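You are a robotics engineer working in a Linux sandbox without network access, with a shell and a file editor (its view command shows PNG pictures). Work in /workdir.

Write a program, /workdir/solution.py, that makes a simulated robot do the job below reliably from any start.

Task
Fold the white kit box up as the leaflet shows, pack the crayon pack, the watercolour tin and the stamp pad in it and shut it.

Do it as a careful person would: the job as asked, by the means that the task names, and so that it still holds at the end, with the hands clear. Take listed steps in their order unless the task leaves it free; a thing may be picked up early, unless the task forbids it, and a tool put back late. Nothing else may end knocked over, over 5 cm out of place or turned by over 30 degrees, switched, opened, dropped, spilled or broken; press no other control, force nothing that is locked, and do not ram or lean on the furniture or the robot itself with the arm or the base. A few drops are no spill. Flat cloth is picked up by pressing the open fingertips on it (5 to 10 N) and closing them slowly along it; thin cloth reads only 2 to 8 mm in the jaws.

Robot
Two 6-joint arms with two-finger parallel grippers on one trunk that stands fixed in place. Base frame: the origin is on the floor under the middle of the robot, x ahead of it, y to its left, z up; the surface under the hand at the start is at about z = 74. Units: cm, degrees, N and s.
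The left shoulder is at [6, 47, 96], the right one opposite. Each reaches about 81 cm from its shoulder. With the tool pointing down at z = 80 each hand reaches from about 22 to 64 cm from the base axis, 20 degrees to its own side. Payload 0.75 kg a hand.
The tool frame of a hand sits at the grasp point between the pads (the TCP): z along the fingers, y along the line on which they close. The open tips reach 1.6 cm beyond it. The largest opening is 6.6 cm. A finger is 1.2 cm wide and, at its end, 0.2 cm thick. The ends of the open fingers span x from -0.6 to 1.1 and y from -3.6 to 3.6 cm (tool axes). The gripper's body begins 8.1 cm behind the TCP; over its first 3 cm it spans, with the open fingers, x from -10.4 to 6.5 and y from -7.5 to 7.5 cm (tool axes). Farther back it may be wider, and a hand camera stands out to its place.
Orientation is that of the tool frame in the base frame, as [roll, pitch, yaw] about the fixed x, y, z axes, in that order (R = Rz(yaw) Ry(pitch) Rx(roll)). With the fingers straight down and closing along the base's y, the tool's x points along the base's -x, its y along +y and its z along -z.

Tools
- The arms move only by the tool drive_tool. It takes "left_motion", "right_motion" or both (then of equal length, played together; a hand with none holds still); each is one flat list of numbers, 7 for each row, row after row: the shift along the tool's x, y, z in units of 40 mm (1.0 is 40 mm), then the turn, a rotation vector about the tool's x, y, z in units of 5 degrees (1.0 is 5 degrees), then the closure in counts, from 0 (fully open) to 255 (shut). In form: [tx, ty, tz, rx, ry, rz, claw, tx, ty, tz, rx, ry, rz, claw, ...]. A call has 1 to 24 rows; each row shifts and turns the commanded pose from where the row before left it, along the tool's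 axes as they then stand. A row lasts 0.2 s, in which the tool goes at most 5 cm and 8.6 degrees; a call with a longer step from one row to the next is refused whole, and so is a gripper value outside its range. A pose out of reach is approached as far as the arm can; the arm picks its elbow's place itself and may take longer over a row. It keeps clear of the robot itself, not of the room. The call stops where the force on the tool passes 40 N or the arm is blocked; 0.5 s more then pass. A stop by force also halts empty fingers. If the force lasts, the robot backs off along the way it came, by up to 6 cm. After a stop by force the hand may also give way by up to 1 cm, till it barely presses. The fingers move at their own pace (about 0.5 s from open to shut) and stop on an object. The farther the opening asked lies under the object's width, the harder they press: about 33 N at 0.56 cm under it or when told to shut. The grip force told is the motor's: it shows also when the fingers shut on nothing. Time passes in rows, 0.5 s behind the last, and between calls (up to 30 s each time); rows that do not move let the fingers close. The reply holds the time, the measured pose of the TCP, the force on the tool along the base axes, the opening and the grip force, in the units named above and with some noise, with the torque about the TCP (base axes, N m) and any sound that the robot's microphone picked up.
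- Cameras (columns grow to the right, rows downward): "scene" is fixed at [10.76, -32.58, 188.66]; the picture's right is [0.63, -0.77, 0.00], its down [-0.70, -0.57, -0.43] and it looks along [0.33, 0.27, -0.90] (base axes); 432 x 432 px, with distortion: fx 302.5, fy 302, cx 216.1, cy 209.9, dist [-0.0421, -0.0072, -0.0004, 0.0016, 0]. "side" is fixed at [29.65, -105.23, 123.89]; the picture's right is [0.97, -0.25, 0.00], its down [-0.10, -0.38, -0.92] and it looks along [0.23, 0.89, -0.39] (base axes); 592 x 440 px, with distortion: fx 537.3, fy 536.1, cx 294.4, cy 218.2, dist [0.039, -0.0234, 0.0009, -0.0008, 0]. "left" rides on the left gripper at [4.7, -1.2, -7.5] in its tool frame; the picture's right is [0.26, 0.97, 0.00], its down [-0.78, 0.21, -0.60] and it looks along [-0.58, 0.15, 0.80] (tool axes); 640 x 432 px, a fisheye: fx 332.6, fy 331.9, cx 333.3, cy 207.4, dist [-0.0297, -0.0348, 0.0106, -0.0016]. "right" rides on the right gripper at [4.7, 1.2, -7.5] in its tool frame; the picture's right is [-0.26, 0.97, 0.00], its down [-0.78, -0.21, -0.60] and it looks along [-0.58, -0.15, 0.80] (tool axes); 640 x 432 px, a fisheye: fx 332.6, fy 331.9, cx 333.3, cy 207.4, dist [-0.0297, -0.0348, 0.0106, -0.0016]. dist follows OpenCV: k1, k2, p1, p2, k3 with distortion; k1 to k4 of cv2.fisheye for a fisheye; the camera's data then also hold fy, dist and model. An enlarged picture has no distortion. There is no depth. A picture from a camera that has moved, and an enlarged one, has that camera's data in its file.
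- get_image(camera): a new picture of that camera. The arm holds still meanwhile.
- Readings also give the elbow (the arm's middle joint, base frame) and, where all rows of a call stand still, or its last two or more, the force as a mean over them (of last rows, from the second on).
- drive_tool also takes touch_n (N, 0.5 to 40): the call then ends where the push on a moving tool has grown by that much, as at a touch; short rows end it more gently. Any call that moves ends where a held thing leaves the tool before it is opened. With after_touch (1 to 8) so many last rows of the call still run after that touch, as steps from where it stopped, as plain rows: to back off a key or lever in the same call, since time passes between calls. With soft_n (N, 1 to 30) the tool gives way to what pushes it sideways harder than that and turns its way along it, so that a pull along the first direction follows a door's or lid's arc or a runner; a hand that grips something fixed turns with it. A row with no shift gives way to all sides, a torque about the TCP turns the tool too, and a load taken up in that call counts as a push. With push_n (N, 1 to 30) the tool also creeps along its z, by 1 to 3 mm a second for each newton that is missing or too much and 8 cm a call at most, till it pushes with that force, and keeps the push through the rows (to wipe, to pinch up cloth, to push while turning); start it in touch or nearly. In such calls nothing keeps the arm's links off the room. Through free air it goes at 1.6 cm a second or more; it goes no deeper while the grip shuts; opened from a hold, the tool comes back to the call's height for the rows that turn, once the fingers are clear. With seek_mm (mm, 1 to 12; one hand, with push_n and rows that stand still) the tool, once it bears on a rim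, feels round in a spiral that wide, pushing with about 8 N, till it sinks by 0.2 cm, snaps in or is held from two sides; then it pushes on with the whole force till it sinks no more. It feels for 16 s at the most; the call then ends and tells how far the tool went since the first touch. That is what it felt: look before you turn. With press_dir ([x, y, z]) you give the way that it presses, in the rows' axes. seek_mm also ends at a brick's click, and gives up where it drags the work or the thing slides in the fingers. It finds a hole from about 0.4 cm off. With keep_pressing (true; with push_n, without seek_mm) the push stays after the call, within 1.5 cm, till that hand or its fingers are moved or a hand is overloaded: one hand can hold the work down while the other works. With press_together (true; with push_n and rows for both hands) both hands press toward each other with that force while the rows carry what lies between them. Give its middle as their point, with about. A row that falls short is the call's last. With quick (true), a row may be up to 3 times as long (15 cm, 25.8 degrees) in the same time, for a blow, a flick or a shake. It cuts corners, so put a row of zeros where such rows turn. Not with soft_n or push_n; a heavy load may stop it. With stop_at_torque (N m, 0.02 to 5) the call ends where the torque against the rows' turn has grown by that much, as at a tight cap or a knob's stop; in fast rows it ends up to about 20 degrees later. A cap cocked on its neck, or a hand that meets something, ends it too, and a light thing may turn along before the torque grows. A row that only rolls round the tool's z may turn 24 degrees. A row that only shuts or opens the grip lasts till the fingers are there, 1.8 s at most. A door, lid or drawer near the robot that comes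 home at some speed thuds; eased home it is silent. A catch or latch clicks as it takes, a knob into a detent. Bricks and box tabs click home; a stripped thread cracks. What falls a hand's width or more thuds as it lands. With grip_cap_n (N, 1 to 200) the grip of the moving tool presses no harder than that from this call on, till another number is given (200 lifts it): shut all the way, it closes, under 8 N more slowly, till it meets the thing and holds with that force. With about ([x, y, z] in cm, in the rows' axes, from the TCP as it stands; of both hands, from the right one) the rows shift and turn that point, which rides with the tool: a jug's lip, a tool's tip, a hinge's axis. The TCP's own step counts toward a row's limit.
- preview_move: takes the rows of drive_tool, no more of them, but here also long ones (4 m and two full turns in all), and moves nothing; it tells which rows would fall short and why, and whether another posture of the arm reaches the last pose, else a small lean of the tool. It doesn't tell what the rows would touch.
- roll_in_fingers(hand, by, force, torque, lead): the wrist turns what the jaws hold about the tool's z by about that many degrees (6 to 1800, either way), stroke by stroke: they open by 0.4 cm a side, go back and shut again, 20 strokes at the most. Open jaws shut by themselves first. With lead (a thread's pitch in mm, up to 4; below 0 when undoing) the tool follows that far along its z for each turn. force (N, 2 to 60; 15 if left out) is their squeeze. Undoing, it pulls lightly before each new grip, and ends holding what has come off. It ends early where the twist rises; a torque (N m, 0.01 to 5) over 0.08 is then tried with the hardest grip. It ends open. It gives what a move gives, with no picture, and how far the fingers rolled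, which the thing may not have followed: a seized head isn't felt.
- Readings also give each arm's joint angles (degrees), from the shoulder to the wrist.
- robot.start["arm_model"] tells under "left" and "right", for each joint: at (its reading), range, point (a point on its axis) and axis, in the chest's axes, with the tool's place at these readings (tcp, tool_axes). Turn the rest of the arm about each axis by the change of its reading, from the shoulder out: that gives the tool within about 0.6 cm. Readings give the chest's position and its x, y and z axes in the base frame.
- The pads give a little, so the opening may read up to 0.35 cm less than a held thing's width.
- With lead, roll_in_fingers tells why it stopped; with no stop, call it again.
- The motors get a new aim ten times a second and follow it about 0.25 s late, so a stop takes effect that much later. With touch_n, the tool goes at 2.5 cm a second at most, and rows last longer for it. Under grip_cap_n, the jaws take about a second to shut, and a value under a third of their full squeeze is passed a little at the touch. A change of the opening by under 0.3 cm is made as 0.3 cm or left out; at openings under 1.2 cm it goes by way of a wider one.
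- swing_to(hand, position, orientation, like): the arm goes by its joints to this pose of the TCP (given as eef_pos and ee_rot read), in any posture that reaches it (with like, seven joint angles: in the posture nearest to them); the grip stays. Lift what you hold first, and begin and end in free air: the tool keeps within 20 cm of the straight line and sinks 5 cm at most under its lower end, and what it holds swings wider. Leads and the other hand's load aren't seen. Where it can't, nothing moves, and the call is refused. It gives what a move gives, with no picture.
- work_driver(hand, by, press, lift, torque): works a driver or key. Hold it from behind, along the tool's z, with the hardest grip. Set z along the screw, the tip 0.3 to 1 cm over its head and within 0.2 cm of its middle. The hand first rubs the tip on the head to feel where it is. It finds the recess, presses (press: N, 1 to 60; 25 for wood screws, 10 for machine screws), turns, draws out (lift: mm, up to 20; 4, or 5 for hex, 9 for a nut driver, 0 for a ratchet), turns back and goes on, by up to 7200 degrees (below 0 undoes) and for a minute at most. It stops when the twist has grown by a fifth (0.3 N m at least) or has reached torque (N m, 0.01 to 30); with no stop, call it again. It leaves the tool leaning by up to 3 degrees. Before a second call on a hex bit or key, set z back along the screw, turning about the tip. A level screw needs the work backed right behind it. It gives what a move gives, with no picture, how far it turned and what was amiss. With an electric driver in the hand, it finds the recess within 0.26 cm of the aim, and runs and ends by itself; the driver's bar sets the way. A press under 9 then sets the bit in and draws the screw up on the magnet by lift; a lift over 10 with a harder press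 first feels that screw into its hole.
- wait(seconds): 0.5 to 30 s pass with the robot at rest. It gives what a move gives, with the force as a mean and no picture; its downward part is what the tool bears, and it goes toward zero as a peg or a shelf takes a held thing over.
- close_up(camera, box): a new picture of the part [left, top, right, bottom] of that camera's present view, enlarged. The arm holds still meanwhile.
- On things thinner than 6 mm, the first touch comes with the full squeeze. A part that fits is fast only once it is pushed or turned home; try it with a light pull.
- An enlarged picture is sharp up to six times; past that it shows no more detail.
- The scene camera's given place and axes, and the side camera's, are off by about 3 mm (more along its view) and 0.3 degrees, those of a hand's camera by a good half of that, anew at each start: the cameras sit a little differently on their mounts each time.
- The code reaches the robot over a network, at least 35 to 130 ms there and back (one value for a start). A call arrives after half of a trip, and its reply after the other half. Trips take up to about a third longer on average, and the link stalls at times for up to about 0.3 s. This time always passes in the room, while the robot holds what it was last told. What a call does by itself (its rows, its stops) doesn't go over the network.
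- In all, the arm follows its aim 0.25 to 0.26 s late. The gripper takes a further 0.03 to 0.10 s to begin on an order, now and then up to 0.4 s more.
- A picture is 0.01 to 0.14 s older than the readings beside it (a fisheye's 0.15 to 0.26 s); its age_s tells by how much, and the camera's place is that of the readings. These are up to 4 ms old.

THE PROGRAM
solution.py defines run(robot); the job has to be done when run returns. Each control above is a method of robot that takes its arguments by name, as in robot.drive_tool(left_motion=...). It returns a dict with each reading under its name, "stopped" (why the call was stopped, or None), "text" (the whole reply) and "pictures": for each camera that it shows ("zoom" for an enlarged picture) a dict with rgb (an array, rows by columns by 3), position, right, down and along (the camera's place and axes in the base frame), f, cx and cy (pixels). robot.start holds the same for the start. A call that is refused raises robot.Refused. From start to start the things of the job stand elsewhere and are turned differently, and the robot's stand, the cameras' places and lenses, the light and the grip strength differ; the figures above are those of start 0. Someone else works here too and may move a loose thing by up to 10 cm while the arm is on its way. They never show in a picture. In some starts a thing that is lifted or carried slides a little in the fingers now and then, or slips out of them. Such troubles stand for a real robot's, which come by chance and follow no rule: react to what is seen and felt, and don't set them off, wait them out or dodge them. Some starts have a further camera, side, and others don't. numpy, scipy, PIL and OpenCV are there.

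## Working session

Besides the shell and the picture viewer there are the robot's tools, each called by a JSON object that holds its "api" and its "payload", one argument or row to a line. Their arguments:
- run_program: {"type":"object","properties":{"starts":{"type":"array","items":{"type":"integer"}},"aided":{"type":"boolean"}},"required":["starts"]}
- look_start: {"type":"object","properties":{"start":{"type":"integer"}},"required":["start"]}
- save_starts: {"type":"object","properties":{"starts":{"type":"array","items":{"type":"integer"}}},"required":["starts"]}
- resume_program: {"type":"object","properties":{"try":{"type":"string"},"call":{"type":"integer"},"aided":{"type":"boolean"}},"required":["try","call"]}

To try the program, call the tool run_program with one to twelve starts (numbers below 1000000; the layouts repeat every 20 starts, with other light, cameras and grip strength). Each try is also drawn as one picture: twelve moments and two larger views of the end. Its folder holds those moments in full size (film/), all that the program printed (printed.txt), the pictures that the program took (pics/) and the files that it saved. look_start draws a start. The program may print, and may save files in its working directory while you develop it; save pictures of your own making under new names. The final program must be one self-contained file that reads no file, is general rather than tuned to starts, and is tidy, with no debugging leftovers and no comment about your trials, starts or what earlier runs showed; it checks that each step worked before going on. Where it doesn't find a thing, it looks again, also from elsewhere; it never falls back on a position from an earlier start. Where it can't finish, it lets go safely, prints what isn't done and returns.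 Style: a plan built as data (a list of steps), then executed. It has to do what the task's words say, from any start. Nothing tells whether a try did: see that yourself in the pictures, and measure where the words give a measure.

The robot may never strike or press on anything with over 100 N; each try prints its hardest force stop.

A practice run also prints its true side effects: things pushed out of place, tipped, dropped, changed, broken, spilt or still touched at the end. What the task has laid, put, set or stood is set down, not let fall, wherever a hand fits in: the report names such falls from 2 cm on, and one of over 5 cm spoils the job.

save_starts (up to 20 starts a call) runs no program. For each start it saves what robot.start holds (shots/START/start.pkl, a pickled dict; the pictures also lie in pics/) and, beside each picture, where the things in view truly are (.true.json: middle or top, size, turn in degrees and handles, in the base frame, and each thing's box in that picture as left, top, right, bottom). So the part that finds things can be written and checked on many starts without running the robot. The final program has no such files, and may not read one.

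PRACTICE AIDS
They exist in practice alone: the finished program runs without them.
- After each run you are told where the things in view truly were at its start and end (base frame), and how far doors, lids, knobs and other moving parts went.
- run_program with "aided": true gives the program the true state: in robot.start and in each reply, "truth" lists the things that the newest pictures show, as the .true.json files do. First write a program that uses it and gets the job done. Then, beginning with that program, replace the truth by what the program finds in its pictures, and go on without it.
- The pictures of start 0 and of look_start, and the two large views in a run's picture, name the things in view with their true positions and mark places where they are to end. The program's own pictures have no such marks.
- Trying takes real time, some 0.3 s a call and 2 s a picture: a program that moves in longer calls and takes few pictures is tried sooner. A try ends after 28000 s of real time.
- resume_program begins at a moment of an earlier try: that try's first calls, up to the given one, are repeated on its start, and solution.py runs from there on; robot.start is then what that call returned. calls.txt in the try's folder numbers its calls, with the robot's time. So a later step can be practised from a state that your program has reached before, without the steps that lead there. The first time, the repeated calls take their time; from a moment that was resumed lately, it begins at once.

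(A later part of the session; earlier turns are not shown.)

```bash
cd /workdir && cat src/e_steps.py
```

```text
# ---------------------------------------------------------------- handling the box

# A pinch on a panel: where the fingertips lie on it and which way the tool points along it, both
# in the flat blank's axes, and whether the tool's y is the panel's inward (1) or outward normal.
# A panel that lies too low for the hand is met at a slant: its `lead` is what the jaws fold it by.
Grip = namedtuple("Grip", "hand panel spot heading face lead", defaults=[0])
UNDERSIDE = np.array([0.85, 0.0, 1.6])  # the lower edge of the shut fingertips
KNUCKLE = np.array([1.3, 0.0, -0.4])    # a spot of their underside, farther back


def pinch(box, grip, opening=0.0):
    axes = box.frame(grip.panel)[0]
    return tool_at(box.point(grip.panel, *grip.spot),
                   tool_axes(axes @ rot(Z, grip.heading)[:, 0], axes[:, 2] * grip.face), opening)


def ear_grip(hand, ear, heading, face):
    return Grip(hand, ear, (12.7 * side_of(ear), 12.2 if "front" in ear else -12.3), heading, face)


def held(box, grips):
    return box.folded({grip.panel: box.angles[grip.panel] + grip.lead for grip in grips})


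def way_in(box, grip, opening=4.0, depth=6.0):
    """The pose before a pinch, and the pose in which the open jaws straddle the panel."""
    pose = tool_at(pinch(box, grip).tip, pinch(held(box, [grip]), grip).R, opening)
    lowest = pose.tip[2] - abs(pose.R[2, 1]) * (opening / 2 + 0.2) - abs(pose.R[2, 0]) * 0.5
    pose = pose.shifted(Z * max(0.0, TABLE + 0.7 - lowest))
    return [pose.shifted(-depth * pinch(box, grip).R[:, 2]), pose]


def grip_ease(grip, box, states):
    return way_ease(grip.hand, way_in(box, grip) + [pinch(state, grip) for state in states], [box, box, *states])


def first_easy(options, ease, enough=0.6):
    """The first of some options that is easy enough; failing that the easiest, if it beats the earlier ones clearly."""
    best, best_ease = None, -np.inf
    for option in options:
        value = ease(option)
        if value >= enough:
            return option
        if value > best_ease + 0.15:
            best, best_ease = option, value
    return best


def variants(grip):
    return [grip._replace(heading=grip.heading + skew, face=grip.face * flip)
            for flip in (1, -1) for skew in (0, 10, -10, 20, -20)]


def distance_to(box, place):
    """How far the box's corners are from where they would be at a place."""
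    return np.hypot(*(box.middle[:2] - place[:2])) + abs(wrap(box.heading - place[2])) / 4


class Job:
    """The arms, the eyes and the latest state of the things, with the moves that all steps share."""

    def __init__(self, robot):
        self.arms = Arms(robot)
        self.eyes = Eyes(self.arms)
        self.box = FLAT.placed(*np.mean(WORK_AREA, 0)[:2], 0)
        self.lying = {}
        self.grips = {}

    def see(self, expected=None, hands=(), lost=False):
        """Look at the box; if it is not about as expected, look over the whole table with all cameras."""
        expected, grips = expected or self.box, list(self.grips.values())
        box = (None if lost else self.eyes.find_box(expected, hands, grips)) or self.eyes.find_box(expected, HANDS, grips, lost=True)
        if not box:
            raise Setback("the box is not seen")
        self.box = box
        return box

    def find(self, goods, expected=None, hands=(), spread=GOODS_SPREAD):
        """Look at one of the goods, where it is expected or else over the whole table."""
        self.lying[goods] = expected and self.eyes.find_goods(goods, expected, hands, spread) or self.eyes.find_goods(goods)
        if not self.lying[goods]:
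            raise Setback(f"the {goods.name} is not seen")
        return self.lying[goods]

    def search(self, look):
        """Look with the arms parked and, if that shows nothing, from elsewhere."""
        for lookout in (PARKED, ASIDE):
            for hand in HANDS:
                self.arms.swing(hand, best_posture(hand, [lookout[hand]])[1])
            try:
                return look()
            except Setback as setback:
                failure = setback
        raise failure

    def easiest(self, hand, ways, yielding=False):
        """Of ways that are functions of the box, the first that is comfortable, else the least tight."""
        def ease(way):
            other = {other_hand(hand): self.arms.pose(other_hand(hand))}
            return min(way_ease(hand, way(self.box), () if yielding else itertools.repeat(self.box)),
                       *(arms_gap({hand: pose, **other}) - 1.5 for pose in way(self.box)))

        way = first_easy(ways, ease, 1.0)
        if best_posture(hand, way(self.box))[0] < -0.6:
            raise Setback(f"the box is out of the {hand} hand's reach")
        return way

    def approach(self, ways):
        """Bring hands to the starts of their ways, which are functions of the box, and look there."""
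        for _ in range(3):
            before = {hand: way(self.box) for hand, way in ways.items()}
            for hand, way in before.items():
                self.arms.travel(hand, way[0], self.box, best_posture(hand, way)[1])
            self.see(hands=list(ways))
            starts = {hand: way(self.box)[0] for hand, way in ways.items()}
            if all(np.linalg.norm(starts[hand].p - before[hand][0].p) < 2.5 for hand in ways):
                return self.arms.move({hand: [start] for hand, start in starts.items()})
        raise Setback("the box keeps moving")

    def take(self, grips, states=lambda box: [], opening=4.5, depth=6.0):
        """Pinch panels, in postures that suit the states through which they are to be carried."""
        def way(grip):
            return lambda box: way_in(box, grip, opening, depth) + [pinch(state, grip) for state in states(held(box, grips))]

        course = states(held(self.box, grips))
        grips = [first_easy(variants(grip), lambda option: grip_ease(option, self.box, course), 0.45) for grip in grips]
        self.approach({grip.hand: way(grip) for grip in grips})
        self.arms.settle({grip.hand: way_in(self.box, grip, opening)[1] for grip in grips})
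        self.box = held(self.box, grips)
        self.arms.move({grip.hand: [pinch(self.box, grip, opening / 2 if grip.lead else 0.0)] for grip in grips})
        self.shut_on(grips)
        return self.see()

    def shut_on(self, grips):
        self.arms.jaws([grip.hand for grip in grips], 0.0)
        self.grips.update({grip.hand: grip for grip in grips})
        self.check_hold()

    def check_hold(self):
        empty = [grip for hand, grip in self.grips.items() if not 0.08 < self.arms.width(hand) < 1.0]
        for grip in empty:
            del self.grips[grip.hand]
        if empty:
            raise Setback(f"the {empty[0].hand} hand does not hold the {empty[0].panel} panel")

    def carry(self, states, pace=2.5):
        """Lead the pinched panels through states of the box."""
        ways = {}
        for hand, grip in self.grips.items():
            tool, axes = self.arms.reached(hand), self.box.frame(grip.panel)[0]
            spot = self.box.local(tool.p, grip.panel)
            ways[hand] = [Pose(state.point(grip.panel, *spot), state.frame(grip.panel)[0] @ axes.T @ tool.R, 0.0)
                          for state in states]
        try:
            self.arms.move(ways, pace)
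        except Setback:
            now = self.arms.reached(hand)
            misses = [np.linalg.norm(pose.p - now.p) + angle_between(pose.R, now.R) / 10 for pose in (tool, *ways[hand])]
            self.box = (self.box, *states)[np.argmin(misses)]
            raise
        self.box = states[-1]
        self.check_hold()

    def release(self, hands, opening=3.2, depth=6.0):
        self.grips = {hand: grip for hand, grip in self.grips.items() if hand not in hands}
        self.arms.jaws(hands, opening)
        self.arms.move({hand: [self.arms.pose(hand).backed(depth)] for hand in hands})

    def hold_down(self, hand, spot, axes, force):
        """Keep a spot of the blank on the table with the shut fingertips; `axes` turn with the box."""
        def finger(box):
            return tool_at(box.placed(*box.place)(*spot), rot(Z, box.heading) @ axes)

        self.approach({hand: lambda box: [finger(box).shifted(Z * 8), finger(box)]})
        self.arms.press({hand: finger(self.box)}, force)
        if abs(self.arms.reached(hand).tip - finger(self.box).tip)[2] > 1.6:
            raise Setback(f"the {hand} fingers miss the spot that they are to hold down")

    def park(self, hands=HANDS):
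        for hand in hands:
            self.arms.park(hand, self.box)


# ---------------------------------------------------------------- the steps: side walls and ears

SET = 0.58  # the share of its largest angle that a crease keeps


def drag(job, place):
    """Slide the flat blank under two fingertips, stroke by stroke; the right one goes on pressing."""
    arms, goal = job.arms, job.box.placed(*place)
    spots = {LEFT: [(2, 14), (2, 10), (-3, 10)], RIGHT: [(0, -28), (-4, -26), (-4, -21)]}
    forces, contacts = {LEFT: 15, RIGHT: 7}, {}

    def finger(box, spot, axes):
        return tool_at(box(*spot, CARD), axes)

    def land(hand):
        options = [(spot, aim(40 * MIRROR[hand], dip)) for spot in spots[hand] for dip in (78, 68, 58)]
        states = [job.box, *job.box.until(goal, 2)]
        contacts[hand] = first_easy(options, lambda option: way_ease(hand, [finger(box, *option) for box in states]), 1.0)
        job.approach({hand: lambda box: [finger(box, *contacts[hand]).shifted(Z * up) for up in (7, 0)]})
        arms.press({hand: finger(job.box, *contacts[hand])}, forces[hand])

    for hand in HANDS:
        land(hand)
    for _ in range(14):
        touched = {hand: job.box.local(arms.reached(hand).tip) for hand in HANDS}
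        shifts = {hand: (goal(*spot) - job.box(*spot)) * [1, 1, 0] for hand, spot in touched.items()}
        longest = max(np.linalg.norm(shift) for shift in shifts.values())
        if longest < 0.5:
            return arms.lift([LEFT], 7)
        slipped = [hand for hand in HANDS if np.linalg.norm(touched[hand][:2] - contacts[hand][0]) > 4]
        if slipped:
            arms.lift(slipped[:1], 5)
            land(slipped[0])
            continue
        share = min(1.0, 7 / longest)
        arms.move({hand: [arms.pose(hand).shifted(shift * share)] for hand, shift in shifts.items()}, pace=1.2)
        job.see(job.box.toward(goal, share))
    raise Setback("the blank does not follow the fingers")


def make_handle(job, overhang_at, bend_at):
    """Pinch the inner wall where it overhangs the table, and crease it so that it stands up."""
    arms = job.arms
    drag(job, overhang_at)
    box = job.see(hands=[LEFT])
    axes, lower_tip = aim(-100, 55, -120), TIP + Y * OPEN / 2

    def outside(box):
        return tool_at(box(-7.2, 19.1, -CARD / 2) + Y * 1.5, axes, OPEN, lower_tip)

    arms.travel(LEFT, outside(box).shifted([1, 1, 6]), box)
    box = job.see(hands=[LEFT])
    arms.settle({LEFT: outside(box).shifted(Z * 1.5)})
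    arms.go(LEFT, *(outside(box).shifted(by) for by in ([0, 0, -1.5], [0, -3, -1.5], [0, -4.2, 1])), pace=0.7)
    start = arms.pose(LEFT).p + axes @ lower_tip
    arms.go(LEFT, *(tool_at(start + Z * 4 * f ** 0.7 - box.direction(0, f), rot(box.direction(1, 0), -20 * f) @ axes,
                            OPEN * (1 - f), TIP + Y * OPEN * (1 - f) / 2) for f in np.linspace(0, 1, 7)[1:]))
    job.shut_on([Grip(LEFT, "inner", (-7.7, 15.8), -90, -1)])
    job.park([RIGHT])
    box = job.see(box.turned(box.direction(1, 0), 6, box(0, -13)).folded(front=7, top=10, inner=11), HANDS)
    flat = FLAT.placed(*bend_at, 0.3)
    job.carry(box.until(flat.folded(top=10, inner=60), 2) + [flat.folded(top=14, inner=98)], pace=2.0)
    arms.wait(3)
    job.carry([FLAT.placed(*bend_at).folded(top=4, inner=55)], pace=2.0)
    job.release([LEFT])


def tilted(box, side, degrees, pivot=14.0):
    """The box with one side raised, turned about a line on its other side."""
    return box.turned(box.direction(0, 1), -side * degrees, box(-pivot * side, 0))


def raise_side(job, wall, heading, tilt, tilt_at, fold_at, leave_at):
    """The left hand tilts the blank by its handle; the right hand takes a side wall and overbends it."""
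    side = side_of(wall)
    handle, grip = Grip(LEFT, "inner", (6 * side, 16.0), -90, -1), Grip(RIGHT, wall, (11 * side, -1), heading, -1)

    def raising(box):
        return [tilted(box.toward(box.placed(*tilt_at), f), side, tilt * f) for f in (0.25, 0.5, 0.75, 1)]

    def lowering(box):
        start, end = box.placed(*tilt_at), box.placed(*fold_at, 0.3)
        return [tilted(start.toward(end, f), side, tilt * (1 - f), 11.4 + 2 * side).folded({wall: 90 * f ** 0.8})
                for f in np.linspace(0, 1, 9)[1:]]

    if job.box.angles[wall] > 45:
        box = job.take([grip], lambda box: box.until(box.placed(*fold_at).folded({wall: 137}), 6))
        job.carry(box.until(box.placed(*fold_at, 0.3).folded({wall: 90}), 4))
    else:
        job.carry(raising(job.take([handle], raising, opening=3.2)))
        job.see()
        job.take([grip], lowering, opening=OPEN, depth=6.5)
        job.release([LEFT])
        job.park([LEFT])
        job.carry(lowering(job.see(hands=[LEFT])))
    box = job.see(hands=[LEFT])
    upright = box.placed(*fold_at, 0.3).folded({wall: 90})
    over = upright.folded({wall: 137})
    job.carry(box.until(over, 4))
    job.arms.wait(8)
    job.carry(over.until(upright, 3) + upright.until(box.placed(*leave_at, 0.1).folded({wall: 82}), 2))
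    job.release([RIGHT])
    job.park([RIGHT])


def fold_ears(job, grips, fold_at, leave_at):
    """Overbend two ears that lie crosswise, one in each hand."""
    def bent(box, place, share):
        return box.placed(*place).folded({grip.panel: share * (147 if "front" in grip.panel else 157) for grip in grips})

    def folding(box):
        return box.until(bent(box, fold_at, 1.0), 12)

    box = job.take(grips, folding, opening=5.0)
    job.carry(folding(box))
    job.arms.wait(8)
    eased = bent(box, fold_at, SET)
    job.carry(job.box.until(eased, 6) + eased.until(bent(box, leave_at, SET), 6))
    job.release(HANDS, 2.7)
    job.park()


# ---------------------------------------------------------------- the steps: back crease and front wall

def sliding(box, place):
    return box.until(box.placed(*place, 0.2), 3) + [box.placed(*place)]


def handles(box):
    """The pinches by which the box can be moved as it now stands."""
    if box.angles["top"] + box.angles["inner"] > 35 and box.angles["front"] < 20:
        yield from (Grip(LEFT, "inner", (u, 16.1), skew - 90, -1) for u in (0, -5, 5) for skew in (0, 22, -22))
    for skew, wall, hand, face in itertools.product((0, 25, -25), ("near", "far"), HANDS, (1, -1)):
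        if box.angles[wall] > 60:
            yield Grip(hand, wall, (12.6 * side_of(wall), 0), 90 + 90 * side_of(wall) + skew, face)


def bring(job, place, tolerance):
    """Slide the box to a place, in as many goes as the arms' reach makes necessary."""
< truncated lines 325-425 >
...f rolling(box):
        slope = sum(box.angles[name] for name in ("front", "top", "inner")) - 180
        stages = [rolled(box, front, max(slope, angle)) for front, angle in ((59, -58), (68, -32), (71, -10))]
        return [finger(box).shifted(-2.5 * box.frame("inner")[0][:, 2]), *map(finger, (box, *stages))]

    for _ in range(4):
        job.approach({LEFT: rolling})
        arms.go(LEFT, *rolling(job.box)[1:], pace=0.9)
        job.box = job.box.folded(front=75, top=8)
        if rock_inner_wall(job):
            return
        arms.lift([LEFT], 1.5)
        sprung = job.box.folded(front=50, top=5, inner=68, near=80, far=80)
        arms.go(LEFT, *rolling(sprung)[-2::-1], pace=1.5)
        job.see(sprung, [LEFT])
    raise Setback("the inner wall does not go down")


def straddle_wall(job):
    """The right jaws come down over the front wall and fold the inner wall against it.

    They close before they press, or the inner fingertip would slide off the sloping wall.
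    """
    arms = job.arms

    def straddle(box, inside, outside, height):
        axes = rot(box.direction(0, 1), -9) @ tool_axes(-Z, box.direction(0, -1))
        return tool_at(box(-5.4, (inside + outside) / 2, height), axes, outside - inside)

    job.approach({RIGHT: lambda box: [straddle(box, 6.0, 10.9, height) for height in (9, 4, 2)]})
    arms.settle({RIGHT: straddle(job.box, 6.0, 10.9, 6.8)})
    box = job.see(hands=[RIGHT])
    height = np.interp(box.angles["front"], [75, 84], [5.0, 4.5])
    arms.go(RIGHT, straddle(box, 6.0, 10.9, 6.8), straddle(box, 6.0, 10.9, height), pace=0.5)
    for inside, outside, force in ((5.9, 9.4, 2), (5.9, 8.9, 5), (5.9, 8.6, 8), (6.0, 8.45, 10), (6.2, 8.35, 10),
                                   (6.5, 8.3, 10), (6.8, 8.3, 10)):
        if force == 10 and arms.arm[LEFT].force:
            arms.lift([LEFT], 2.5)
        arms.arm[RIGHT].force, height = force, np.clip(tip_height(job, RIGHT), 3.6, height)
        arms.go(RIGHT, straddle(box, inside, outside, height), pace=0.5)
        arms.wait(1)
    arms.jaws([RIGHT], 0.0)
    if not (0.5 < arms.width(RIGHT) < 1.5 and tip_height(job, RIGHT) < 4.0):
        raise Setback("the jaws do not get down over the inner wall")


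def press_home(job):
    """The left fingers press the wall's top while the right jaws squeeze and ease, till the tabs click."""
    arms = job.arms

    def on_ridge(box):
        return tool_at(box(5.5, 7.8, 5.8), aim(box.heading - 97, 20), 0.0, KNUCKLE)

    arms.go(LEFT, on_ridge(job.box).shifted(Z * 2.5))
    box, clicks = job.see(job.box.folded(LATCHED, top=52, inner=126), HANDS), arms.clicks
    arms.press({LEFT: on_ridge(box)}, 12)
    for force in (16, 18, 20, 20, 22, 22, 24, 24, 26, 26, 26, 26):
        arms.bear({LEFT: force})
        arms.jaws([RIGHT], 1.4)
        arms.wait(3)
        arms.jaws([RIGHT], 0.0)
        arms.wait(1)
        if arms.clicks >= clicks + 2:
            break
    arms.bear({LEFT: 6})
    arms.jaws([RIGHT], 3.5)
    arms.lift([RIGHT], 8)
    arms.lift([LEFT], 6)
    job.park()


def roll_over(job):
    """Roll the inner wall over the front ears and press it home; unless the tabs hold it, the wall springs back."""
    hold_base(job)
    try:
        push_inner_wall(job)
        straddle_wall(job)
    except Setback:
        job.box = job.box.folded(front=51, top=5, inner=77, near=80, far=80)
        raise
    press_home(job)
    box = job.see(job.box.folded(LATCHED, top=70, inner=110), HANDS)
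    job.box = box.folded(LATCHED) if box.angles["front"] > 80 else box.folded(top=45, inner=52)


# ---------------------------------------------------------------- the steps: the lid

RIDGE = (0, 7.7, 5.6)  # the middle of the front wall's top


def on_its_back(box):
    """The box with its back wall pressed flat on the table; the light tray then tips up."""
    return tipped_back(box.placed(*box.place).folded(back=0), box.angles["back"])


def hold_back_wall(job, force):
    """Press the back wall flat; a lid whose flap is pinched then stands the steeper."""
    job.hold_down(LEFT, (0, -11.2, CARD), aim(-90, 50), force)
    lid = job.box.angles["lid"] + (1.35 * job.box.angles["back"] if job.grips else 0)
    return job.see(on_its_back(job.box).folded(lid=lid), [LEFT])


def raise_lid(job, hold_at, leave_at):
    """Swing the lid up by its flap while the back wall is held; it sinks back to where its edges can be taken."""
    def swinging(box):
        return [box.folded(lid=lid, flap=max(5, 40 - lid)) for lid in range(15, 86, 14)]

    box = job.take([Grip(RIGHT, "flap", (-3, -31.2), 93, 1, 35)],
                   lambda box: sliding(box, hold_at) + swinging(on_its_back(box.placed(*hold_at))), depth=5.0)
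    job.carry(sliding(box, hold_at))
    job.carry(swinging(hold_back_wall(job, 13)))
    job.arms.wait(3)
    job.carry(job.box.until(job.box.folded(lid=32), 4))
    job.park([LEFT])
    job.carry(sliding(job.see(hands=[LEFT]).folded(back=12, lid=30, flap=15), leave_at))
    job.release([RIGHT], 2.5, 5.0)


def bending(box, panel, fold_at, leave_at, over=115):
    """States in which an edge of the lid is overbent against the table, and those that lead on from there."""
    flat = box.placed(*fold_at).folded({panel: 70}, back=2, lid=1)
    bent, eased = flat.folded({panel: over}), flat.folded({panel: SET * over})
    return (box.until(flat, 5) + flat.until(bent, 4),
            bent.until(eased, 4) + eased.until(eased.placed(*leave_at).folded(back=14, lid=25), 5))


def fold_lid_edge(job, grip, **fold):
    box = job.take([grip], lambda box: sum(bending(box, grip.panel, **fold), []), depth=5.0)
    over, back = bending(box, grip.panel, **fold)
    job.carry(over)
    job.arms.wait(3)
    job.carry(back, pace=2.0)
    job.release([RIGHT], 2.5, 5.0)


def flatten_wings(job):
    """Press both wings down flat on the lid, so that they come to stand square."""
    arms = job.arms

    def strokes(wing, turn, dip, roll):
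        def way(box):
            side, lid = side_of(wing), box.angles["lid"]
            level = lid + np.degrees(np.arcsin(box.frame("lid")[0][2, 1]))
            spots = [box.point("lid", 13.3 * side, -22, 3.2) + Z * up for up in (5, 0)]
            spots += [box.folded({wing: angle}, lid=lid).point(wing, 12.35 * side, -22, -0.35)
                      for lid, angle in ((lid, 95), (lid, 124), (level, 138), (level, 155), (level, 171))]
            return [tool_at(spot, aim(box.heading + 90 + turn * side, dip, roll)) for spot in spots]
        return way

    hold_back_wall(job, 12)
    for wing in (wing for wing in WINGS if job.box.angles[wing] < 92):
        stroke = job.easiest(RIGHT, [strokes(wing, *pose) for pose in itertools.product((10, -5, 25, -20), (70, 58, 80), (180, 0))])
        job.approach({RIGHT: stroke})
        way = stroke(job.box)
        arms.go(RIGHT, *way[1:], pace=1.0)
        arms.bear({RIGHT: 5})
        arms.wait(5)
        arms.lift([RIGHT], 0.8)
        arms.go(RIGHT, *way[-2:1:-1], pace=0.4)
        arms.go(RIGHT, way[1], way[0])
        job.see(job.box.folded({wing: 100}, lid=8), HANDS)
    job.park()
    job.box = job.box.placed(*job.box.place)


def square_ear(job, ear):
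    """Overbend a back ear once more: one that stands out blocks the back wall."""
    def folding(box):
        return box.until(box.folded({ear: 158}), 6)

    job.hold_down(LEFT, RIDGE, aim(-90, 45), 14)
    job.carry(folding(job.take([ear_grip(RIGHT, ear, 90 + side_of(ear) * 80, 1)], folding, opening=3.5, depth=5.0)))
    job.arms.wait(8)
    job.carry(job.box.until(job.box.folded({ear: 92}), 5))
    job.release([RIGHT], 2.5, 5.0)
    job.park()


# ---------------------------------------------------------------- the steps: packing and shutting

def riding(state, before, after):
    """The state of a held thing after the tool has gone from one pose to another."""
    turn = after.R @ before.R.T
    return Box(after.p + turn @ (state.middle - before.p), turn @ state.axes, state.angles, state.shape)


def check_carried(job, goods):
    if abs(job.arms.width(LEFT) - goods.size[1]) > 0.5:
        raise Setback(f"the hand does not hold the {goods.name}")


def set_down(job, goods, pose):
    """Lower one of the goods to a pose, let go of it there and rise."""
    arms = job.arms
    arms.settle({LEFT: pose.shifted(Z * (TABLE + 8.6 - pose.tip[2]))})
    arms.go(LEFT, pose.shifted(Z * 1.5), pace=1.5)
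    arms.settle({LEFT: pose})
    check_carried(job, goods)
    arms.jaws([LEFT], goods.size[1] + 0.8, grip_cap_n=200)
    arms.lift([LEFT], 9)


def pack(job, goods, spot):
    """Take one of the goods across its width and set it down on a spot of the tray, or else put it back."""
    arms = job.arms

    def taking(lying, turn, dip):
        """The poses from which the camera sees it, above it and around it."""
        tip = np.maximum(lying.middle + Z * 0.45, [-np.inf, -np.inf, TABLE + 1.0])
        pose = tool_at(tip, aim(wrap(2 * lying.heading + 180) / 2 - 90 + turn, dip), OPEN)
        return [pose.shifted(Z * 7 - 6 * unit(pose.R[:, 2] * [1, 1, 0])), pose.shifted(Z * 3), pose]

    def placing(box, dip):
        pose = tool_at(box(*spot) + Z * 0.5, aim(box.heading - 90, dip))
        return [pose.shifted(Z * (8 - spot[2])), pose]

    lying = job.search(lambda: job.find(goods))
    for _ in range(3):
        turn, dip = first_easy(itertools.product((0, 180), (74, 66, 82, 58)), lambda option: way_ease(
            LEFT, taking(lying, *option) + placing(job.box, option[1]), zones=[STAND]), 1.0)
        arms.travel(LEFT, taking(lying, turn, dip)[0], job.box)
        before, lying = lying, job.find(goods, lying, [LEFT])
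        if np.linalg.norm(lying.middle - before.middle) < 1.0:
            break
    _, above, around = taking(lying, turn, dip)
    arms.settle({LEFT: above})
    arms.go(LEFT, arms.pose(LEFT).shifted(around.p - above.p), pace=0.6)
    arms.jaws([LEFT], 0.0, grip_cap_n=11)
    taken, job.lying[goods] = arms.reached(LEFT), None
    try:
        check_carried(job, goods)
        arms.go(LEFT, arms.pose(LEFT).shifted(Z * 7.5), placing(job.box, dip)[0])
        check_carried(job, goods)
        box = job.see()
        carried = job.find(goods, riding(lying, taken, arms.reached(LEFT)), [LEFT], HELD_SPREAD)
        set_down(job, goods, placing(box, dip)[1].shifted((arms.reached(LEFT).tip - carried.middle) * [1, 1, 0]))
    except Setback:
        job.lying[goods] = None
        if arms.arm[LEFT].opening == 0 and arms.width(LEFT) > 1:
            arms.go(LEFT, arms.pose(LEFT).shifted(Z * (TABLE + 8.6 - arms.pose(LEFT).tip[2])))
            set_down(job, goods, around.opened(0.0))
        raise
    arms.go(LEFT, arms.pose(LEFT).shifted(box.direction(0, 6)))
    job.find(goods, block(goods).placed(*box(*spot)[:2], box.heading - 90, spot[2]), [LEFT])


def fork(box, upper, lower, roll):
    """The pose with a fingertip at each of two points of the box's middle plane, and the hand above their line."""
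    pointing = np.cross(box.direction(1, 0), upper - lower)
    return tool_at((upper + lower) / 2, tool_axes(-np.sign(pointing[2]) * pointing, (upper - lower) * roll),
                   np.linalg.norm(upper - lower))


def raise_back(job):
    """Push the lid and the back wall up from beneath; they sink back to where the open jaws can span them."""
    def pushes(roll):
        def way(box):
            spots = [(box(0, -34, 4.5), 33), (box(0, -25.5, 3.0), 33)]
            spots += [(box.folded(back=back, lid=lid).point("lid", 0, -13.47 - out, -0.3), dip)
                      for back, lid, out, dip in ((20, 24, 9.8, 5), (50, 28, 9.9, 8), (78, 33, 10.1, 22),
                                                  (91, 36, 10.2, 32), (91, 50, 10.4, 38))]
            return [tool_at(spot, aim(box.heading + 90, dip, roll)) for spot, dip in spots]
        return way

    push = job.easiest(RIGHT, [pushes(90), pushes(-90)], yielding=True)
    job.approach({RIGHT: push})
    way = push(job.box)
    job.arms.go(RIGHT, *way[1:], pace=1.2)
    job.arms.wait(3)
    job.arms.go(RIGHT, *way[-2:1:-1], way[2].backed(4), pace=1.5)
    job.see(job.box.folded(back=39, lid=22))


def lid_angle(box):
    """How far the lid has come over: 90 is level on the box."""
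    return box.angles["back"] + box.angles["lid"] - 90


def span_back(job):
    """The open right jaws span the back wall and the lid, and tilt the one upright and the other over the tray."""
    def pushes(roll):
        def way(box):
            return [fork(box, box(0, v, z) + box.direction(*rot(X, -dip)[:, 2]) * OPEN, box(0, v, z), roll)
                    for v, z, dip in ((-24, 3.6, 24), (-12, 3.5, 23), (-8.5, 3.9, 24), (-8.5, 3.9, 42))]
        return way

    push = job.easiest(RIGHT, [pushes(1), pushes(-1)], yielding=True)
    job.approach({RIGHT: push})
    job.arms.go(RIGHT, *push(job.box)[1:], pace=1.2)
    job.see(job.box.folded(back=90, lid=max(50, lid_angle(job.box))), [LEFT])


def tucking(box, roll):
    """The left jaws span lid and flap till the flap is in; then the lower tip goes down outside the front wall."""
    def top(lid):
        return box.folded(back=90, lid=lid).point("lid", 0, -27.4, -CARD / 2)

    def side(lid, flap):
        return box.folded(back=90, lid=lid, flap=flap).point("flap", 0, -31.2, -CARD / 2)

    way = [fork(box, top(lid), box(0, v, z), roll) for lid, v, z in ((80, 9.0, 6.0), (85, 9.1, 4.3), (91, 8.4, 2.8))]
    if lid_angle(box) < 75:
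        stages = (min(lid_angle(box), 62), 100), (68, 104), (74, 104), (79, 99)
        way = [fork(box, top(lid), side(lid, flap), roll) for lid, flap in stages] + way
    return [way[0].backed(4).shifted(Z * 0.8), way[0].backed(2).shifted(Z * 0.5), *way]


def shut_lid(job):
    """The right hand brings the lid over the tray; the left hand holds the box for that, then tucks the flap in."""
    arms = job.arms

    def check_lid():
        if job.box.angles["back"] < 76 or lid_angle(job.box) < 40:
            raise Setback("the lid has not come over the tray")

    roll = max((1, -1), key=lambda roll: way_ease(LEFT, tucking(job.box.folded(back=90, lid=50), roll)))
    job.hold_down(LEFT, RIDGE, fork(FLAT, Z - Y, 0 * Z, roll).R, 14)
    if job.box.angles["back"] < 30:
        raise_back(job)
    span_back(job)
    check_lid()
    arms.lift([LEFT], 1.0)
    arms.go(LEFT, *(arms.pose(LEFT).shifted(job.box.direction(0, 6, up)) for up in (1, 10)))
    job.approach({LEFT: lambda box: tucking(box, roll)})
    check_lid()
    way = tucking(job.box, roll)
    arms.settle({LEFT: way[1]})
    for pose in way[2:]:
        arms.go(LEFT, pose, pace=0.7)
        if (arms.reached(LEFT).tip - pose.tip)[2] > 1.0:
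            raise Setback("the lid jams")
    arms.go(RIGHT, arms.pose(RIGHT).shifted(job.box.direction(0, 0.5)))
    arms.bear({LEFT: 8})
    arms.wait(2)
    job.box = job.box.folded(back=88, lid=93, flap=87)
    arms.go(RIGHT, arms.pose(RIGHT).backed(6))
    arms.bear({LEFT: 0})
    arms.go(LEFT, arms.pose(LEFT).backed(6))
    job.park()
    arms.wait(10)
```

```bash
cd /workdir && cat src/a_geometry.py src/b_box.py src/f_plan.py
```

```text
"""Fold the kit box, pack the three goods in it and shut it.

Lengths are in cm, angles in degrees, forces in N. The file holds, in this order: the geometry
of the robot and of the box, the vision, the arm control, the steps and the plan.
"""
import itertools
import re
from collections import namedtuple
from functools import lru_cache

import cv2
import numpy as np
from scipy.spatial import ConvexHull
from scipy.spatial.transform import Rotation


class Setback(Exception):
    """A step did not go as planned; the hands let go and it is tried afresh."""


# ---------------------------------------------------------------- basic geometry

X, Y, Z = np.eye(3)
TABLE = 74.0
LEFT, RIGHT = HANDS = ("left", "right")


def unit(vector):
    return np.asarray(vector, float) / np.linalg.norm(vector)


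def from_rotvec(radians):
    return cv2.Rodrigues(np.asarray(radians, float))[0]


def to_rotvec(matrix):
    return Rotation.from_matrix(matrix).as_rotvec()


def rot(axis, degrees):
    return from_rotvec(unit(axis) * np.radians(degrees))


def wrap(degrees):
    return (degrees + 180) % 360 - 180


def angle_between(first, second):
    return np.degrees(np.linalg.norm(to_rotvec(first.T @ second)))


def corners(xs, ys, zs):
    return np.array(list(itertools.product(xs, ys, zs)), float)


def along(start, end, spacing):
    """Points from start to end, both included, at most `spacing` apart."""
    return np.linspace(start, end, int(np.linalg.norm(np.subtract(end, start)) / spacing) + 2)


# ---------------------------------------------------------------- the robot

OPEN = 6.6
TIP = np.array([0.3, 0.0, 1.6])
SHOULDER = {LEFT: np.array([6.0, 47.0, 96.0]), RIGHT: np.array([6.0, -47.0, 96.0])}
MIRROR = {LEFT: -1, RIGHT: 1}
UPPER_ARM, ELBOW_BEND, FOREARM, HAND = 30.594, 11.31, 30.0, 20.0
JOINT_MIN = np.array([-175, -104, 2, -175, -105, -175])
JOINT_MAX = np.array([175, 70, 178, 175, 126, 175])
FINGER = np.vstack([corners([-0.2, 0.85], [0, 0.2], [1.6]), corners([-2.6, 1.9], [0, 1.9], [-3.2]),
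                    corners([3.1], [0.4, 2.7], [-5.0, -6.5]), corners([-3.7], [0, 2.7], [-6.5, -8.2]),
                    corners([1.5], [0, 2.7], [-8.2])])


class Pose(namedtuple("Pose", "p R opening")):
    """Place and axes of a tool, and the opening of its jaws."""

    @property
    def tip(self):
        return self.p + self.R @ TIP

    def shifted(self, by):
        return self._replace(p=self.p + by)

    def backed(self, distance):
        return self.shifted(-distance * self.R[:, 2])

    def opened(self, opening):
        return self._replace(opening=opening)

    def toward(self, other, share):
        turn = from_rotvec(to_rotvec(self.R.T @ other.R) * share)
        return Pose(self.p + (other.p - self.p) * share, self.R @ turn,
                    self.opening + (other.opening - self.opening) * share)


def tool_at(point, axes, opening=0.0, spot=TIP):
    """The pose that puts a spot of the tool, by default the fingertips' middle, at a point."""
    return Pose(np.asarray(point, float) - axes @ spot, axes, opening)


def tool_axes(pointing, closing):
    z = unit(pointing)
    y = unit(closing - z * (closing @ z))
    return np.column_stack([np.cross(y, z), y, z])


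def aim(heading, dip, roll=0):
    """Axes of a tool pointing `dip` below a heading; at roll 0 its jaws close level."""
    return rot(Z, heading) @ rot(Y, 90 + dip) @ rot(Z, roll)


def forward(hand, q):
    """TCP, tool axes, wrist and elbow at the six joint angles q."""
    sign = MIRROR[hand]
    waist = rot(Z, sign * q[0])
    elbow = SHOULDER[hand] + waist @ rot(Y, q[1] + ELBOW_BEND)[:, 2] * UPPER_ARM
    forearm = waist @ rot(Y, q[1] + q[2])
    wrist = elbow + forearm[:, 2] * FOREARM
    axes = forearm @ rot(Z, sign * q[3]) @ rot(Y, q[4]) @ rot(Z, sign * q[5])
    return wrist + axes[:, 2] * HAND, axes, wrist, elbow


def postures(hand, pose):
    """The two sets of joint angles that give a pose (none beyond reach), limits not heeded."""
    sign = MIRROR[hand]
    wrist = pose.p - pose.R[:, 2] * HAND - SHOULDER[hand]
    cosine = (wrist @ wrist - UPPER_ARM ** 2 - FOREARM ** 2) / (2 * UPPER_ARM * FOREARM)
    if cosine > 1:
        return []
    bend = np.arccos(cosine)
    lean = (np.arctan2(np.hypot(wrist[0], wrist[1]), wrist[2])
            - np.arctan2(FOREARM * np.sin(bend), UPPER_ARM + FOREARM * np.cos(bend)))
    heading, lean, bend = np.degrees([np.arctan2(wrist[1], wrist[0]), lean, bend])
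    m = (rot(Z, heading) @ rot(Y, lean + bend)).T @ pose.R
    roll, pitch, spin = np.degrees([np.arctan2(m[1, 2], m[0, 2]), np.arccos(np.clip(m[2, 2], -1, 1)),
                                    np.arctan2(m[2, 1], -m[2, 0])])
    arm = [sign * heading, lean - ELBOW_BEND, bend + ELBOW_BEND]
    return [np.array(arm + [sign * roll, pitch, sign * spin]),
            np.array(arm + [wrap(sign * roll + 180), -pitch, wrap(sign * spin + 180)])]


def follow(hand, way, q):
    """Joint angles along a way that is begun near q, or None where it is out of reach."""
    track = []
    for pose in way:
        choices = [q + wrap(choice - q) for choice in postures(hand, pose) if choice[4] * q[4] > 0]
        if not choices:
            return None
        q = choices[0]
        track.append(q)
    return np.array(track)


def jacobian(hand, q):
    """Metres that the TCP goes for each radian of each joint."""
    here = forward(hand, q)[0]
    return np.column_stack([forward(hand, q + step)[0] - here for step in np.eye(6) * 0.01]) / np.radians(1)


Solid = namedtuple("Solid", "planes points")


def solid(vertices):
    hull = ConvexHull(vertices)
    edges = {tuple(sorted(pair)) for face in hull.simplices for pair in itertools.combinations(face, 2)}
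    points = np.vstack([along(vertices[a], vertices[b], 1.2) for a, b in edges])
    return Solid(np.unique(hull.equations.round(4), axis=0), np.unique(points.round(1), axis=0))


@lru_cache(maxsize=None)
def hand_solids(hand, opening):
    """Convex parts of a hand in its tool frame: the two fingers, then the body and the cameras."""
    finger = FINGER + [0, opening / 2, 0]
    camera = 1.2 * MIRROR[hand]
    return [solid(part) for part in (
        finger, finger * [1, -1, 1],
        corners([-3.2, 1.6], [-7.5, 7.5], [-7.2, -10.6]),
        corners([-3.2, 3.2], [-3.0, 3.0], [-10.6, -23.0]),
        corners([-11.2, -6.3], [-2.2, 2.2], [-9.8, -14.0]),
        corners([3.9, 6.4], [camera - 1.1, camera + 1.1], [-7.2, -9.6]))]


WHOLE_HAND, BODY_ONLY = slice(None), slice(2, None)


def hand_points(hand, pose, parts=WHOLE_HAND):
    solids = hand_solids(hand, round(pose.opening * 4) / 4)[parts]
    return np.vstack([part.points for part in solids]) @ pose.R.T + pose.p


def hand_gap(hand, pose, points, parts=WHOLE_HAND):
    """About how far the nearest of some points is from a hand; negative inside it."""
    local = (points - pose.p) @ pose.R
    return min((local @ part.planes[:, :3].T + part.planes[:, 3]).max(1).min()
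               for part in hand_solids(hand, round(pose.opening * 4) / 4)[parts])


def forearm_points(hand, pose):
    choices = postures(hand, pose)
    return along(*forward(hand, choices[0])[2:], 3.0) if choices else pose.p[None]


def arms_gap(poses):
    """Room between the two arms."""
    gaps = []
    for hand, other in (HANDS, HANDS[::-1]):
        gaps.append(hand_gap(hand, poses[hand], hand_points(other, poses[other])))
        gaps.append(hand_gap(hand, poses[hand], forearm_points(other, poses[other])) - 3.0)
    return min(gaps)


# Lower and upper corners of the space that hands and box stay out of: the robot's stand, and
# the back and the left end of the table, where other things are kept.
STAND = ([-40, -70, 81.5], [18, 70, 83.3])
BACK_OF_TABLE = [([64, -18, 70], [95, 22, 85]), ([64, -60, 70], [95, -17, 98])]
LEFT_END = ([26, 21, 70], [66, 45, 76.6])
KEEP_OUT = [STAND, *BACK_OF_TABLE, LEFT_END]


def room_gap(points, zones=KEEP_OUT):
    return min(np.maximum(low - points, points - high).max(1).min() for low, high in zones)


# ---------------------------------------------------------------- the box
# The flat blank has axes u and v: the base lies at the origin, the front wall toward +v, the lid
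# toward -v, the "near" side toward -u. Every other panel hangs on its parent by a crease.

CARD = 0.27
Panel = namedtuple("Panel", "parent pivot axis outline")


def mirrored(half):
    return half + [(-u, v) for u, v in half[::-1]]


def blank_panels():
    panels = {
        "base": Panel(None, (0, 0), (1, 0), mirrored([(9.4, -8.15), (9.4, 8.15)])),
        "front": Panel("base", (0, 8.15), (1, 0), mirrored([(9.4, 8.15), (9.4, 13.46)])),
        "top": Panel("front", (0, 13.46), (1, 0), mirrored([(9.1, 13.46), (9.1, 14.12)])),
        "inner": Panel("top", (0, 14.12), (1, 0), mirrored([(9.1, 14.12), (8.87, 19.3)])),
        "back": Panel("base", (0, -8.15), (-1, 0), mirrored([(9.3, -8.15), (9.3, -13.47)])),
        "lid": Panel("back", (0, -13.47), (-1, 0), mirrored([(8.95, -13.47), (8.95, -28.75)])),
        "flap": Panel("lid", (0, -28.75), (-1, 0), mirrored([(8.56, -28.75), (7.3, -33.42)]))}
    side = [(9.4, -7.85), (14.72, -7.85), (14.72, 7.85), (9.4, 7.85)]
    ear = [(9.65, 7.82), (14.54, 7.82), (14.54, 11.8), (13.5, 13.86), (9.65, 13.86)]
    wing = [(8.95, -14.0), (10.7, -14.9), (12.1, -16.5), (13.5, -19.1), (13.5, -26.35), (8.95, -28.1)]
    for name, s in (("near", -1), ("far", 1)):
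        panels[name] = Panel("base", (9.4 * s, 0), (0, -s), [(u * s, v) for u, v in side])
        for end, t in (("front", 1), ("back", -1)):
            panels[f"{name} {end} ear"] = Panel(name, (0, 7.82 * t), (t, 0), [(u * s, v * t) for u, v in ear])
        panels[f"{name} wing"] = Panel("lid", (8.95 * s, 0), (0, -s), [(u * s, v) for u, v in wing])
    return panels


class Shape:
    """Flat convex panels joined by creases. Their borders are cut into stretches for the eyes to find."""

    def __init__(self, panels, thickness):
        self.panels, self.thickness, self.names = panels, thickness, list(panels)
        self.rims = np.zeros((len(panels), 6, 3))  # the half planes that bound each panel
        self.points, stretches = {}, []
        for index, (name, panel) in enumerate(panels.items()):
            ring, rim_points = np.array([(u, v, 0.0) for u, v in panel.outline]), []
            for side, (a, b) in enumerate(zip(ring, np.roll(ring, -1, 0))):
                outward = unit(np.cross(b - a, Z))
                outward *= np.sign(outward @ (a - ring.mean(0)))
                self.rims[index, side] = *outward[:2], -outward @ a
                count = round(np.linalg.norm(b - a) / 3.2 + 0.15)
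                stretches += [(index, outward, a + np.outer((i + np.linspace(0.12, 0.88, 5)) / count, b - a))
                              for i in range(count)]
                rim_points.append(along(a, b, 1.0)[:-1])
            grid = corners(*(along(low, high, 1.8) for low, high in zip(ring.min(0)[:2], ring.max(0))), [0])
            self.points[name] = np.vstack([*rim_points, grid[self.contain(grid)[index]]])
        self.owner, self.outward, self.stretches = map(np.array, zip(*stretches))
        self.joined = self.contain(self.stretches[:, 2] + 0.05 * self.outward) | (thickness == 0)
        self.carried = np.array([[self.hangs_on(name, crease) for crease in self.names[1:]] for name in self.names])

    def contain(self, points):
        """For each panel, which points of the flat layout lie on it."""
        return (points[..., :2] @ self.rims[:, :, :2].transpose(0, 2, 1) + self.rims[:, None, :, 2] <= 0).all(-1)

    def hangs_on(self, name, crease):
        return name is not None and (name == crease or self.hangs_on(self.panels[name].parent, crease))


BLANK = Shape(blank_panels(), CARD)
CREASES = BLANK.names[1:]
WINGS, FRONT_EARS, BACK_EARS = ([f"near {part}", f"far {part}"] for part in ("wing", "front ear", "back ear"))
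LATCHED = {"front": 90, "top": 80, "inner": 100, "near": 89, "far": 89, **dict.fromkeys(FRONT_EARS, 90)}


def side_of(panel):
    return -1 if panel.startswith("near") else 1


class Box:
    """A state of the box, or of one of the goods: middle and axes of its base, and the angle of every crease."""

    def __init__(self, middle, axes, angles=None, shape=BLANK):
        self.middle, self.axes, self.shape = np.array(middle, float), axes, shape
        self.angles = {**dict.fromkeys(shape.names[1:], 0.0), **(angles or {})}
        self.frames = {"base": (axes, self.middle)}

    def __call__(self, u, v, z=0.0):
        return self.point("base", u, v, z)

    @property
    def heading(self):
        return np.degrees(np.arctan2(self.axes[1, 0], self.axes[0, 0]))

    @property
    def place(self):
        return self.middle[0], self.middle[1], self.heading

    @property
    def tilt(self):
        return np.degrees(np.arccos(min(self.axes[2, 2], 1.0)))

    @property
    def latched(self):
        return self.angles["top"] > 75

    def frame(self, name):
        """Axes and origin that take flat coordinates on a panel into the room."""
        if name not in self.frames:
            panel = self.shape.panels[name]
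            axes, origin = self.frame(panel.parent)
            turn, pivot = rot([*panel.axis, 0], self.angles[name]), np.array([*panel.pivot, 0.0])
            self.frames[name] = axes @ turn, origin + axes @ (pivot - turn @ pivot)
        return self.frames[name]

    def point(self, name, u, v, z=0.0):
        axes, origin = self.frame(name)
        return origin + axes @ [u, v, z]

    def local(self, point, name="base"):
        axes, origin = self.frame(name)
        return (point - origin) @ axes

    def direction(self, u, v, z=0.0):
        return self.axes @ [u, v, z]

    def points(self, names=None):
        return np.vstack([self.shape.points[name] @ self.frame(name)[0].T + self.frame(name)[1]
                          for name in names or self.shape.names])

    def folded(self, angles=None, **more):
        return Box(self.middle, self.axes, {**self.angles, **(angles or {}), **more}, self.shape)

    def placed(self, x, y, heading, lift=0.0):
        return Box([x, y, TABLE + CARD / 2 + lift], rot(Z, heading), self.angles, self.shape)

    def turned(self, axis, degrees, about):
        turn = rot(axis, degrees)
        return Box(about + turn @ (self.middle - about), turn @ self.axes, self.angles, self.shape)

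    def changed(self, by):
        """The state after a change of its middle, of its axes and of the creases' angles, as one vector."""
        return Box(self.middle + by[:3], from_rotvec(np.radians(by[3:6])) @ self.axes,
                   {name: angle + more for (name, angle), more in zip(self.angles.items(), by[6:])}, self.shape)

    def change_to(self, other):
        return np.r_[other.middle - self.middle, np.degrees(to_rotvec(other.axes @ self.axes.T)),
                     [other.angles[name] - angle for name, angle in self.angles.items()]]

    def toward(self, other, share):
        return self.changed(self.change_to(other) * share)

    def until(self, other, count):
        """The states that lead from this one to another."""
        return [self.toward(other, (i + 1) / count) for i in range(count)]


FLAT = Box([0, 0, TABLE + CARD / 2], np.eye(3))


def tipped_back(box, degrees):
    """The tray turned up about the back crease, while the back wall and the lid stay where they are."""
    return box.folded(back=box.angles["back"] + degrees).turned(box.direction(1, 0), degrees, box(0, -8.15))


# ---------------------------------------------------------------- the goods

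Goods = namedtuple("Goods", "name size hue")
CRAYONS = Goods("crayon pack", (9.6, 5.2, 1.6), 50)
TIN = Goods("watercolour tin", (11.2, 5.0, 1.7), 220)
PAD = Goods("stamp pad", (7.8, 5.2, 1.8), 356)


@lru_cache(maxsize=None)
def block(goods):
    """One of the goods as a shut box at the origin, with its length along u."""
    u, v, height = goods.size[0] / 2, goods.size[1] / 2, goods.size[2]
    panels = {"base": Panel(None, (0, 0), (1, 0), mirrored([(u, -v), (u, v)]))}
    for s in (-1, 1):
        panels[f"side {s}"] = Panel("base", (0, s * v), (s, 0), mirrored([(u, s * v), (u, s * (v + height))]))
        panels[f"end {s}"] = Panel("base", (s * u, 0), (0, -s), [(s * a, b) for b, a in mirrored([(v, u), (v, u + height)])])
    panels["top"] = Panel("side 1", (0, v + height), (1, 0), mirrored([(u, v + height), (u, 3 * v + height)]))
    return Box([0, 0, 0], np.eye(3), dict.fromkeys(list(panels)[1:], 90.0), Shape(panels, 0))


# ---------------------------------------------------------------- the plan

# A step begins with the box at its place (x, y, heading) and is over when `done` holds.
Step = namedtuple("Step", "name place action settings done")
TRIES = 4
PACKING_PLACE = (38.5, 2, 2)


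def at_least(**limits):
    return lambda job: all(job.box.angles[name.replace("_", " ")] >= limit for name, limit in limits.items())


def packing(goods, spot):
    """The step that ends with one of the goods on its spot, lengthwise along v and under the walls' rim."""
    def done(job):
        lying, room = job.lying.get(goods), [goods.size[1] / 2 + 1.7, goods.size[0] / 2 + 2.0, 4.8 - spot[2]]
        return bool(lying) and (np.abs(job.box.local(lying.points()) - spot) < room).all()

    return Step(f"pack the {goods.name}", PACKING_PLACE, pack, dict(goods=goods, spot=spot), done)


PLAN = [
    Step("crease the inner wall as a handle", None, make_handle,
         dict(overhang_at=(36, -4, 25), bend_at=(39, -2, 10)), at_least(inner=35)),
    Step("raise the near side wall", (39, -2, 10), raise_side,
         dict(wall="near", heading=5, tilt=38, tilt_at=(41, -6, 10), fold_at=(39, -17, 0), leave_at=(40.5, -13, 10)),
         at_least(near=70)),
    Step("raise the far side wall", (40.5, -13, 10), raise_side,
         dict(wall="far", heading=163, tilt=68, tilt_at=(40.5, -13, 10), fold_at=(34.5, -20, 30), leave_at=(36, -4, 20)),
         at_least(far=70)),
    Step("fold in the first two ears", (36, -4, 20), fold_ears,
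         dict(grips=[ear_grip(LEFT, "far front ear", 190, -1), ear_grip(RIGHT, "near back ear", 0, 1)],
              fold_at=(35, 1, 26), leave_at=(35.5, 1.5, -16)),
         at_least(far_front_ear=58, near_back_ear=72)),
    Step("fold in the other two ears", (35.5, 1.5, -16), fold_ears,
         dict(grips=[ear_grip(LEFT, "near front ear", 5, -1), ear_grip(RIGHT, "far back ear", 175, 1)],
              fold_at=(36.5, -7.4, -21), leave_at=(39, -5, -24)),
         at_least(near_front_ear=58, far_back_ear=72)),
    Step("crease the back wall", (39, -5, -24), crease_back,
         dict(tip_at=(40.5, -2, -35), leave_at=(37.5, -3, -24)), at_least(back=7)),
    Step("raise the front wall", (37.5, -3, -24), raise_front, dict(fold_at=(38, -2, 12)), at_least(front=25)),
    Step("roll the inner wall over", (38, -2, 12), roll_over, {}, lambda job: job.box.latched),
    Step("raise the lid", (38, -1, 12), raise_lid, dict(hold_at=(40.5, 3.5, -10), leave_at=(39.5, -18.5, -27)), at_least(lid=12)),
    Step("fold the far wing", (39.5, -18.5, -27), fold_lid_edge,
         dict(grip=Grip(RIGHT, "far wing", (11.4, -21.5), 131, -1, 10), fold_at=(42, -15, -4), leave_at=(40, -15, -8)),
         at_least(far_wing=52)),
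    Step("fold the flap", (40, -15, -8), fold_lid_edge,
         dict(grip=Grip(RIGHT, "flap", (-1, -31.2), 86, 1), fold_at=(40.5, -10, 10), leave_at=(40, -6.5, 27)),
         at_least(flap=50)),
    Step("fold the near wing", (40, -6.5, 27), fold_lid_edge,
         dict(grip=Grip(RIGHT, "near wing", (-11.4, -22.2), 31, 1, 10), fold_at=(39, -5, 31), leave_at=PACKING_PLACE),
         at_least(near_wing=52)),
    Step("flatten the wings", PACKING_PLACE, flatten_wings, {}, at_least(near_wing=86, far_wing=86)),
    Step("square the near back ear", (40, 1, -3), square_ear, dict(ear="near back ear"), at_least(near_back_ear=84)),
    Step("square the far back ear", (38, -3, -18), square_ear, dict(ear="far back ear"), at_least(far_back_ear=84)),
    packing(TIN, (3.45, 0, 0.14)),
    packing(CRAYONS, (-3.45, 0, 0.14)),
    packing(PAD, (0, 0, 1.85)),
    Step("shut the lid", PACKING_PLACE, shut_lid, {}, lambda job: job.box.angles["back"] > 78 and lid_angle(job.box) > 84),
]


def let_go(job):
    """Set the box down if it is held, open the jaws and draw the hands clear, as far as each can be done."""
    arms = job.arms

    def set_down():
        if job.grips:
            job.carry(job.box.until(job.box.placed(*job.box.place, 0.2), 4))

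    def draw_back(hand):
        arms.arm[hand].force = 0.0
        pose = arms.reached(hand)
        if pose.p[2] < TABLE + 20:
            holding = hand in job.grips or pose.opening > arms.arm[hand].opening + 0.15
            arms.go(hand, pose.opened(min(OPEN, pose.opening + 2.5 * holding)).shifted(Z * 0.3), grip_cap_n=200)
            arms.go(hand, arms.pose(hand).backed(6).shifted(Z * 2))

    for move, *hand in ((set_down,), (draw_back, RIGHT), (draw_back, LEFT), (job.park, [RIGHT]), (job.park, [LEFT])):
        try:
            move(*hand)
        except Setback as setback:
            print(f"letting go: {setback}")
    sprung = {grip.panel: SET * job.box.angles[grip.panel] for grip in job.grips.values() if job.box.angles[grip.panel] > 95}
    job.box, job.grips = job.box.placed(*job.box.place).folded(sprung), {}


def carry_out(job, step):
    for attempt in range(TRIES):
        if step.done(job):
            return True
        try:
            if step.place:
                bring(job, step.place, 2.5 if attempt else 4.5)
            step.action(job, **step.settings)
            job.see(hands=HANDS)
        except Setback as setback:
            print(f"{step.name}: {setback}")
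            let_go(job)
            job.search(lambda: job.see(hands=HANDS))
    return step.done(job)


def start(job):
    job.search(lambda: job.see(lost=True))


def run(robot):
    job, remaining = Job(robot), list(PLAN)
    try:
        start(job)
        while remaining and carry_out(job, remaining[0]):
            remaining.pop(0)
    except Setback as setback:
        print(setback)
    if remaining:
        let_go(job)
        print("Not done:", "; ".join(step.name for step in remaining))
    else:
        print("The box is folded, packed and shut.")
```

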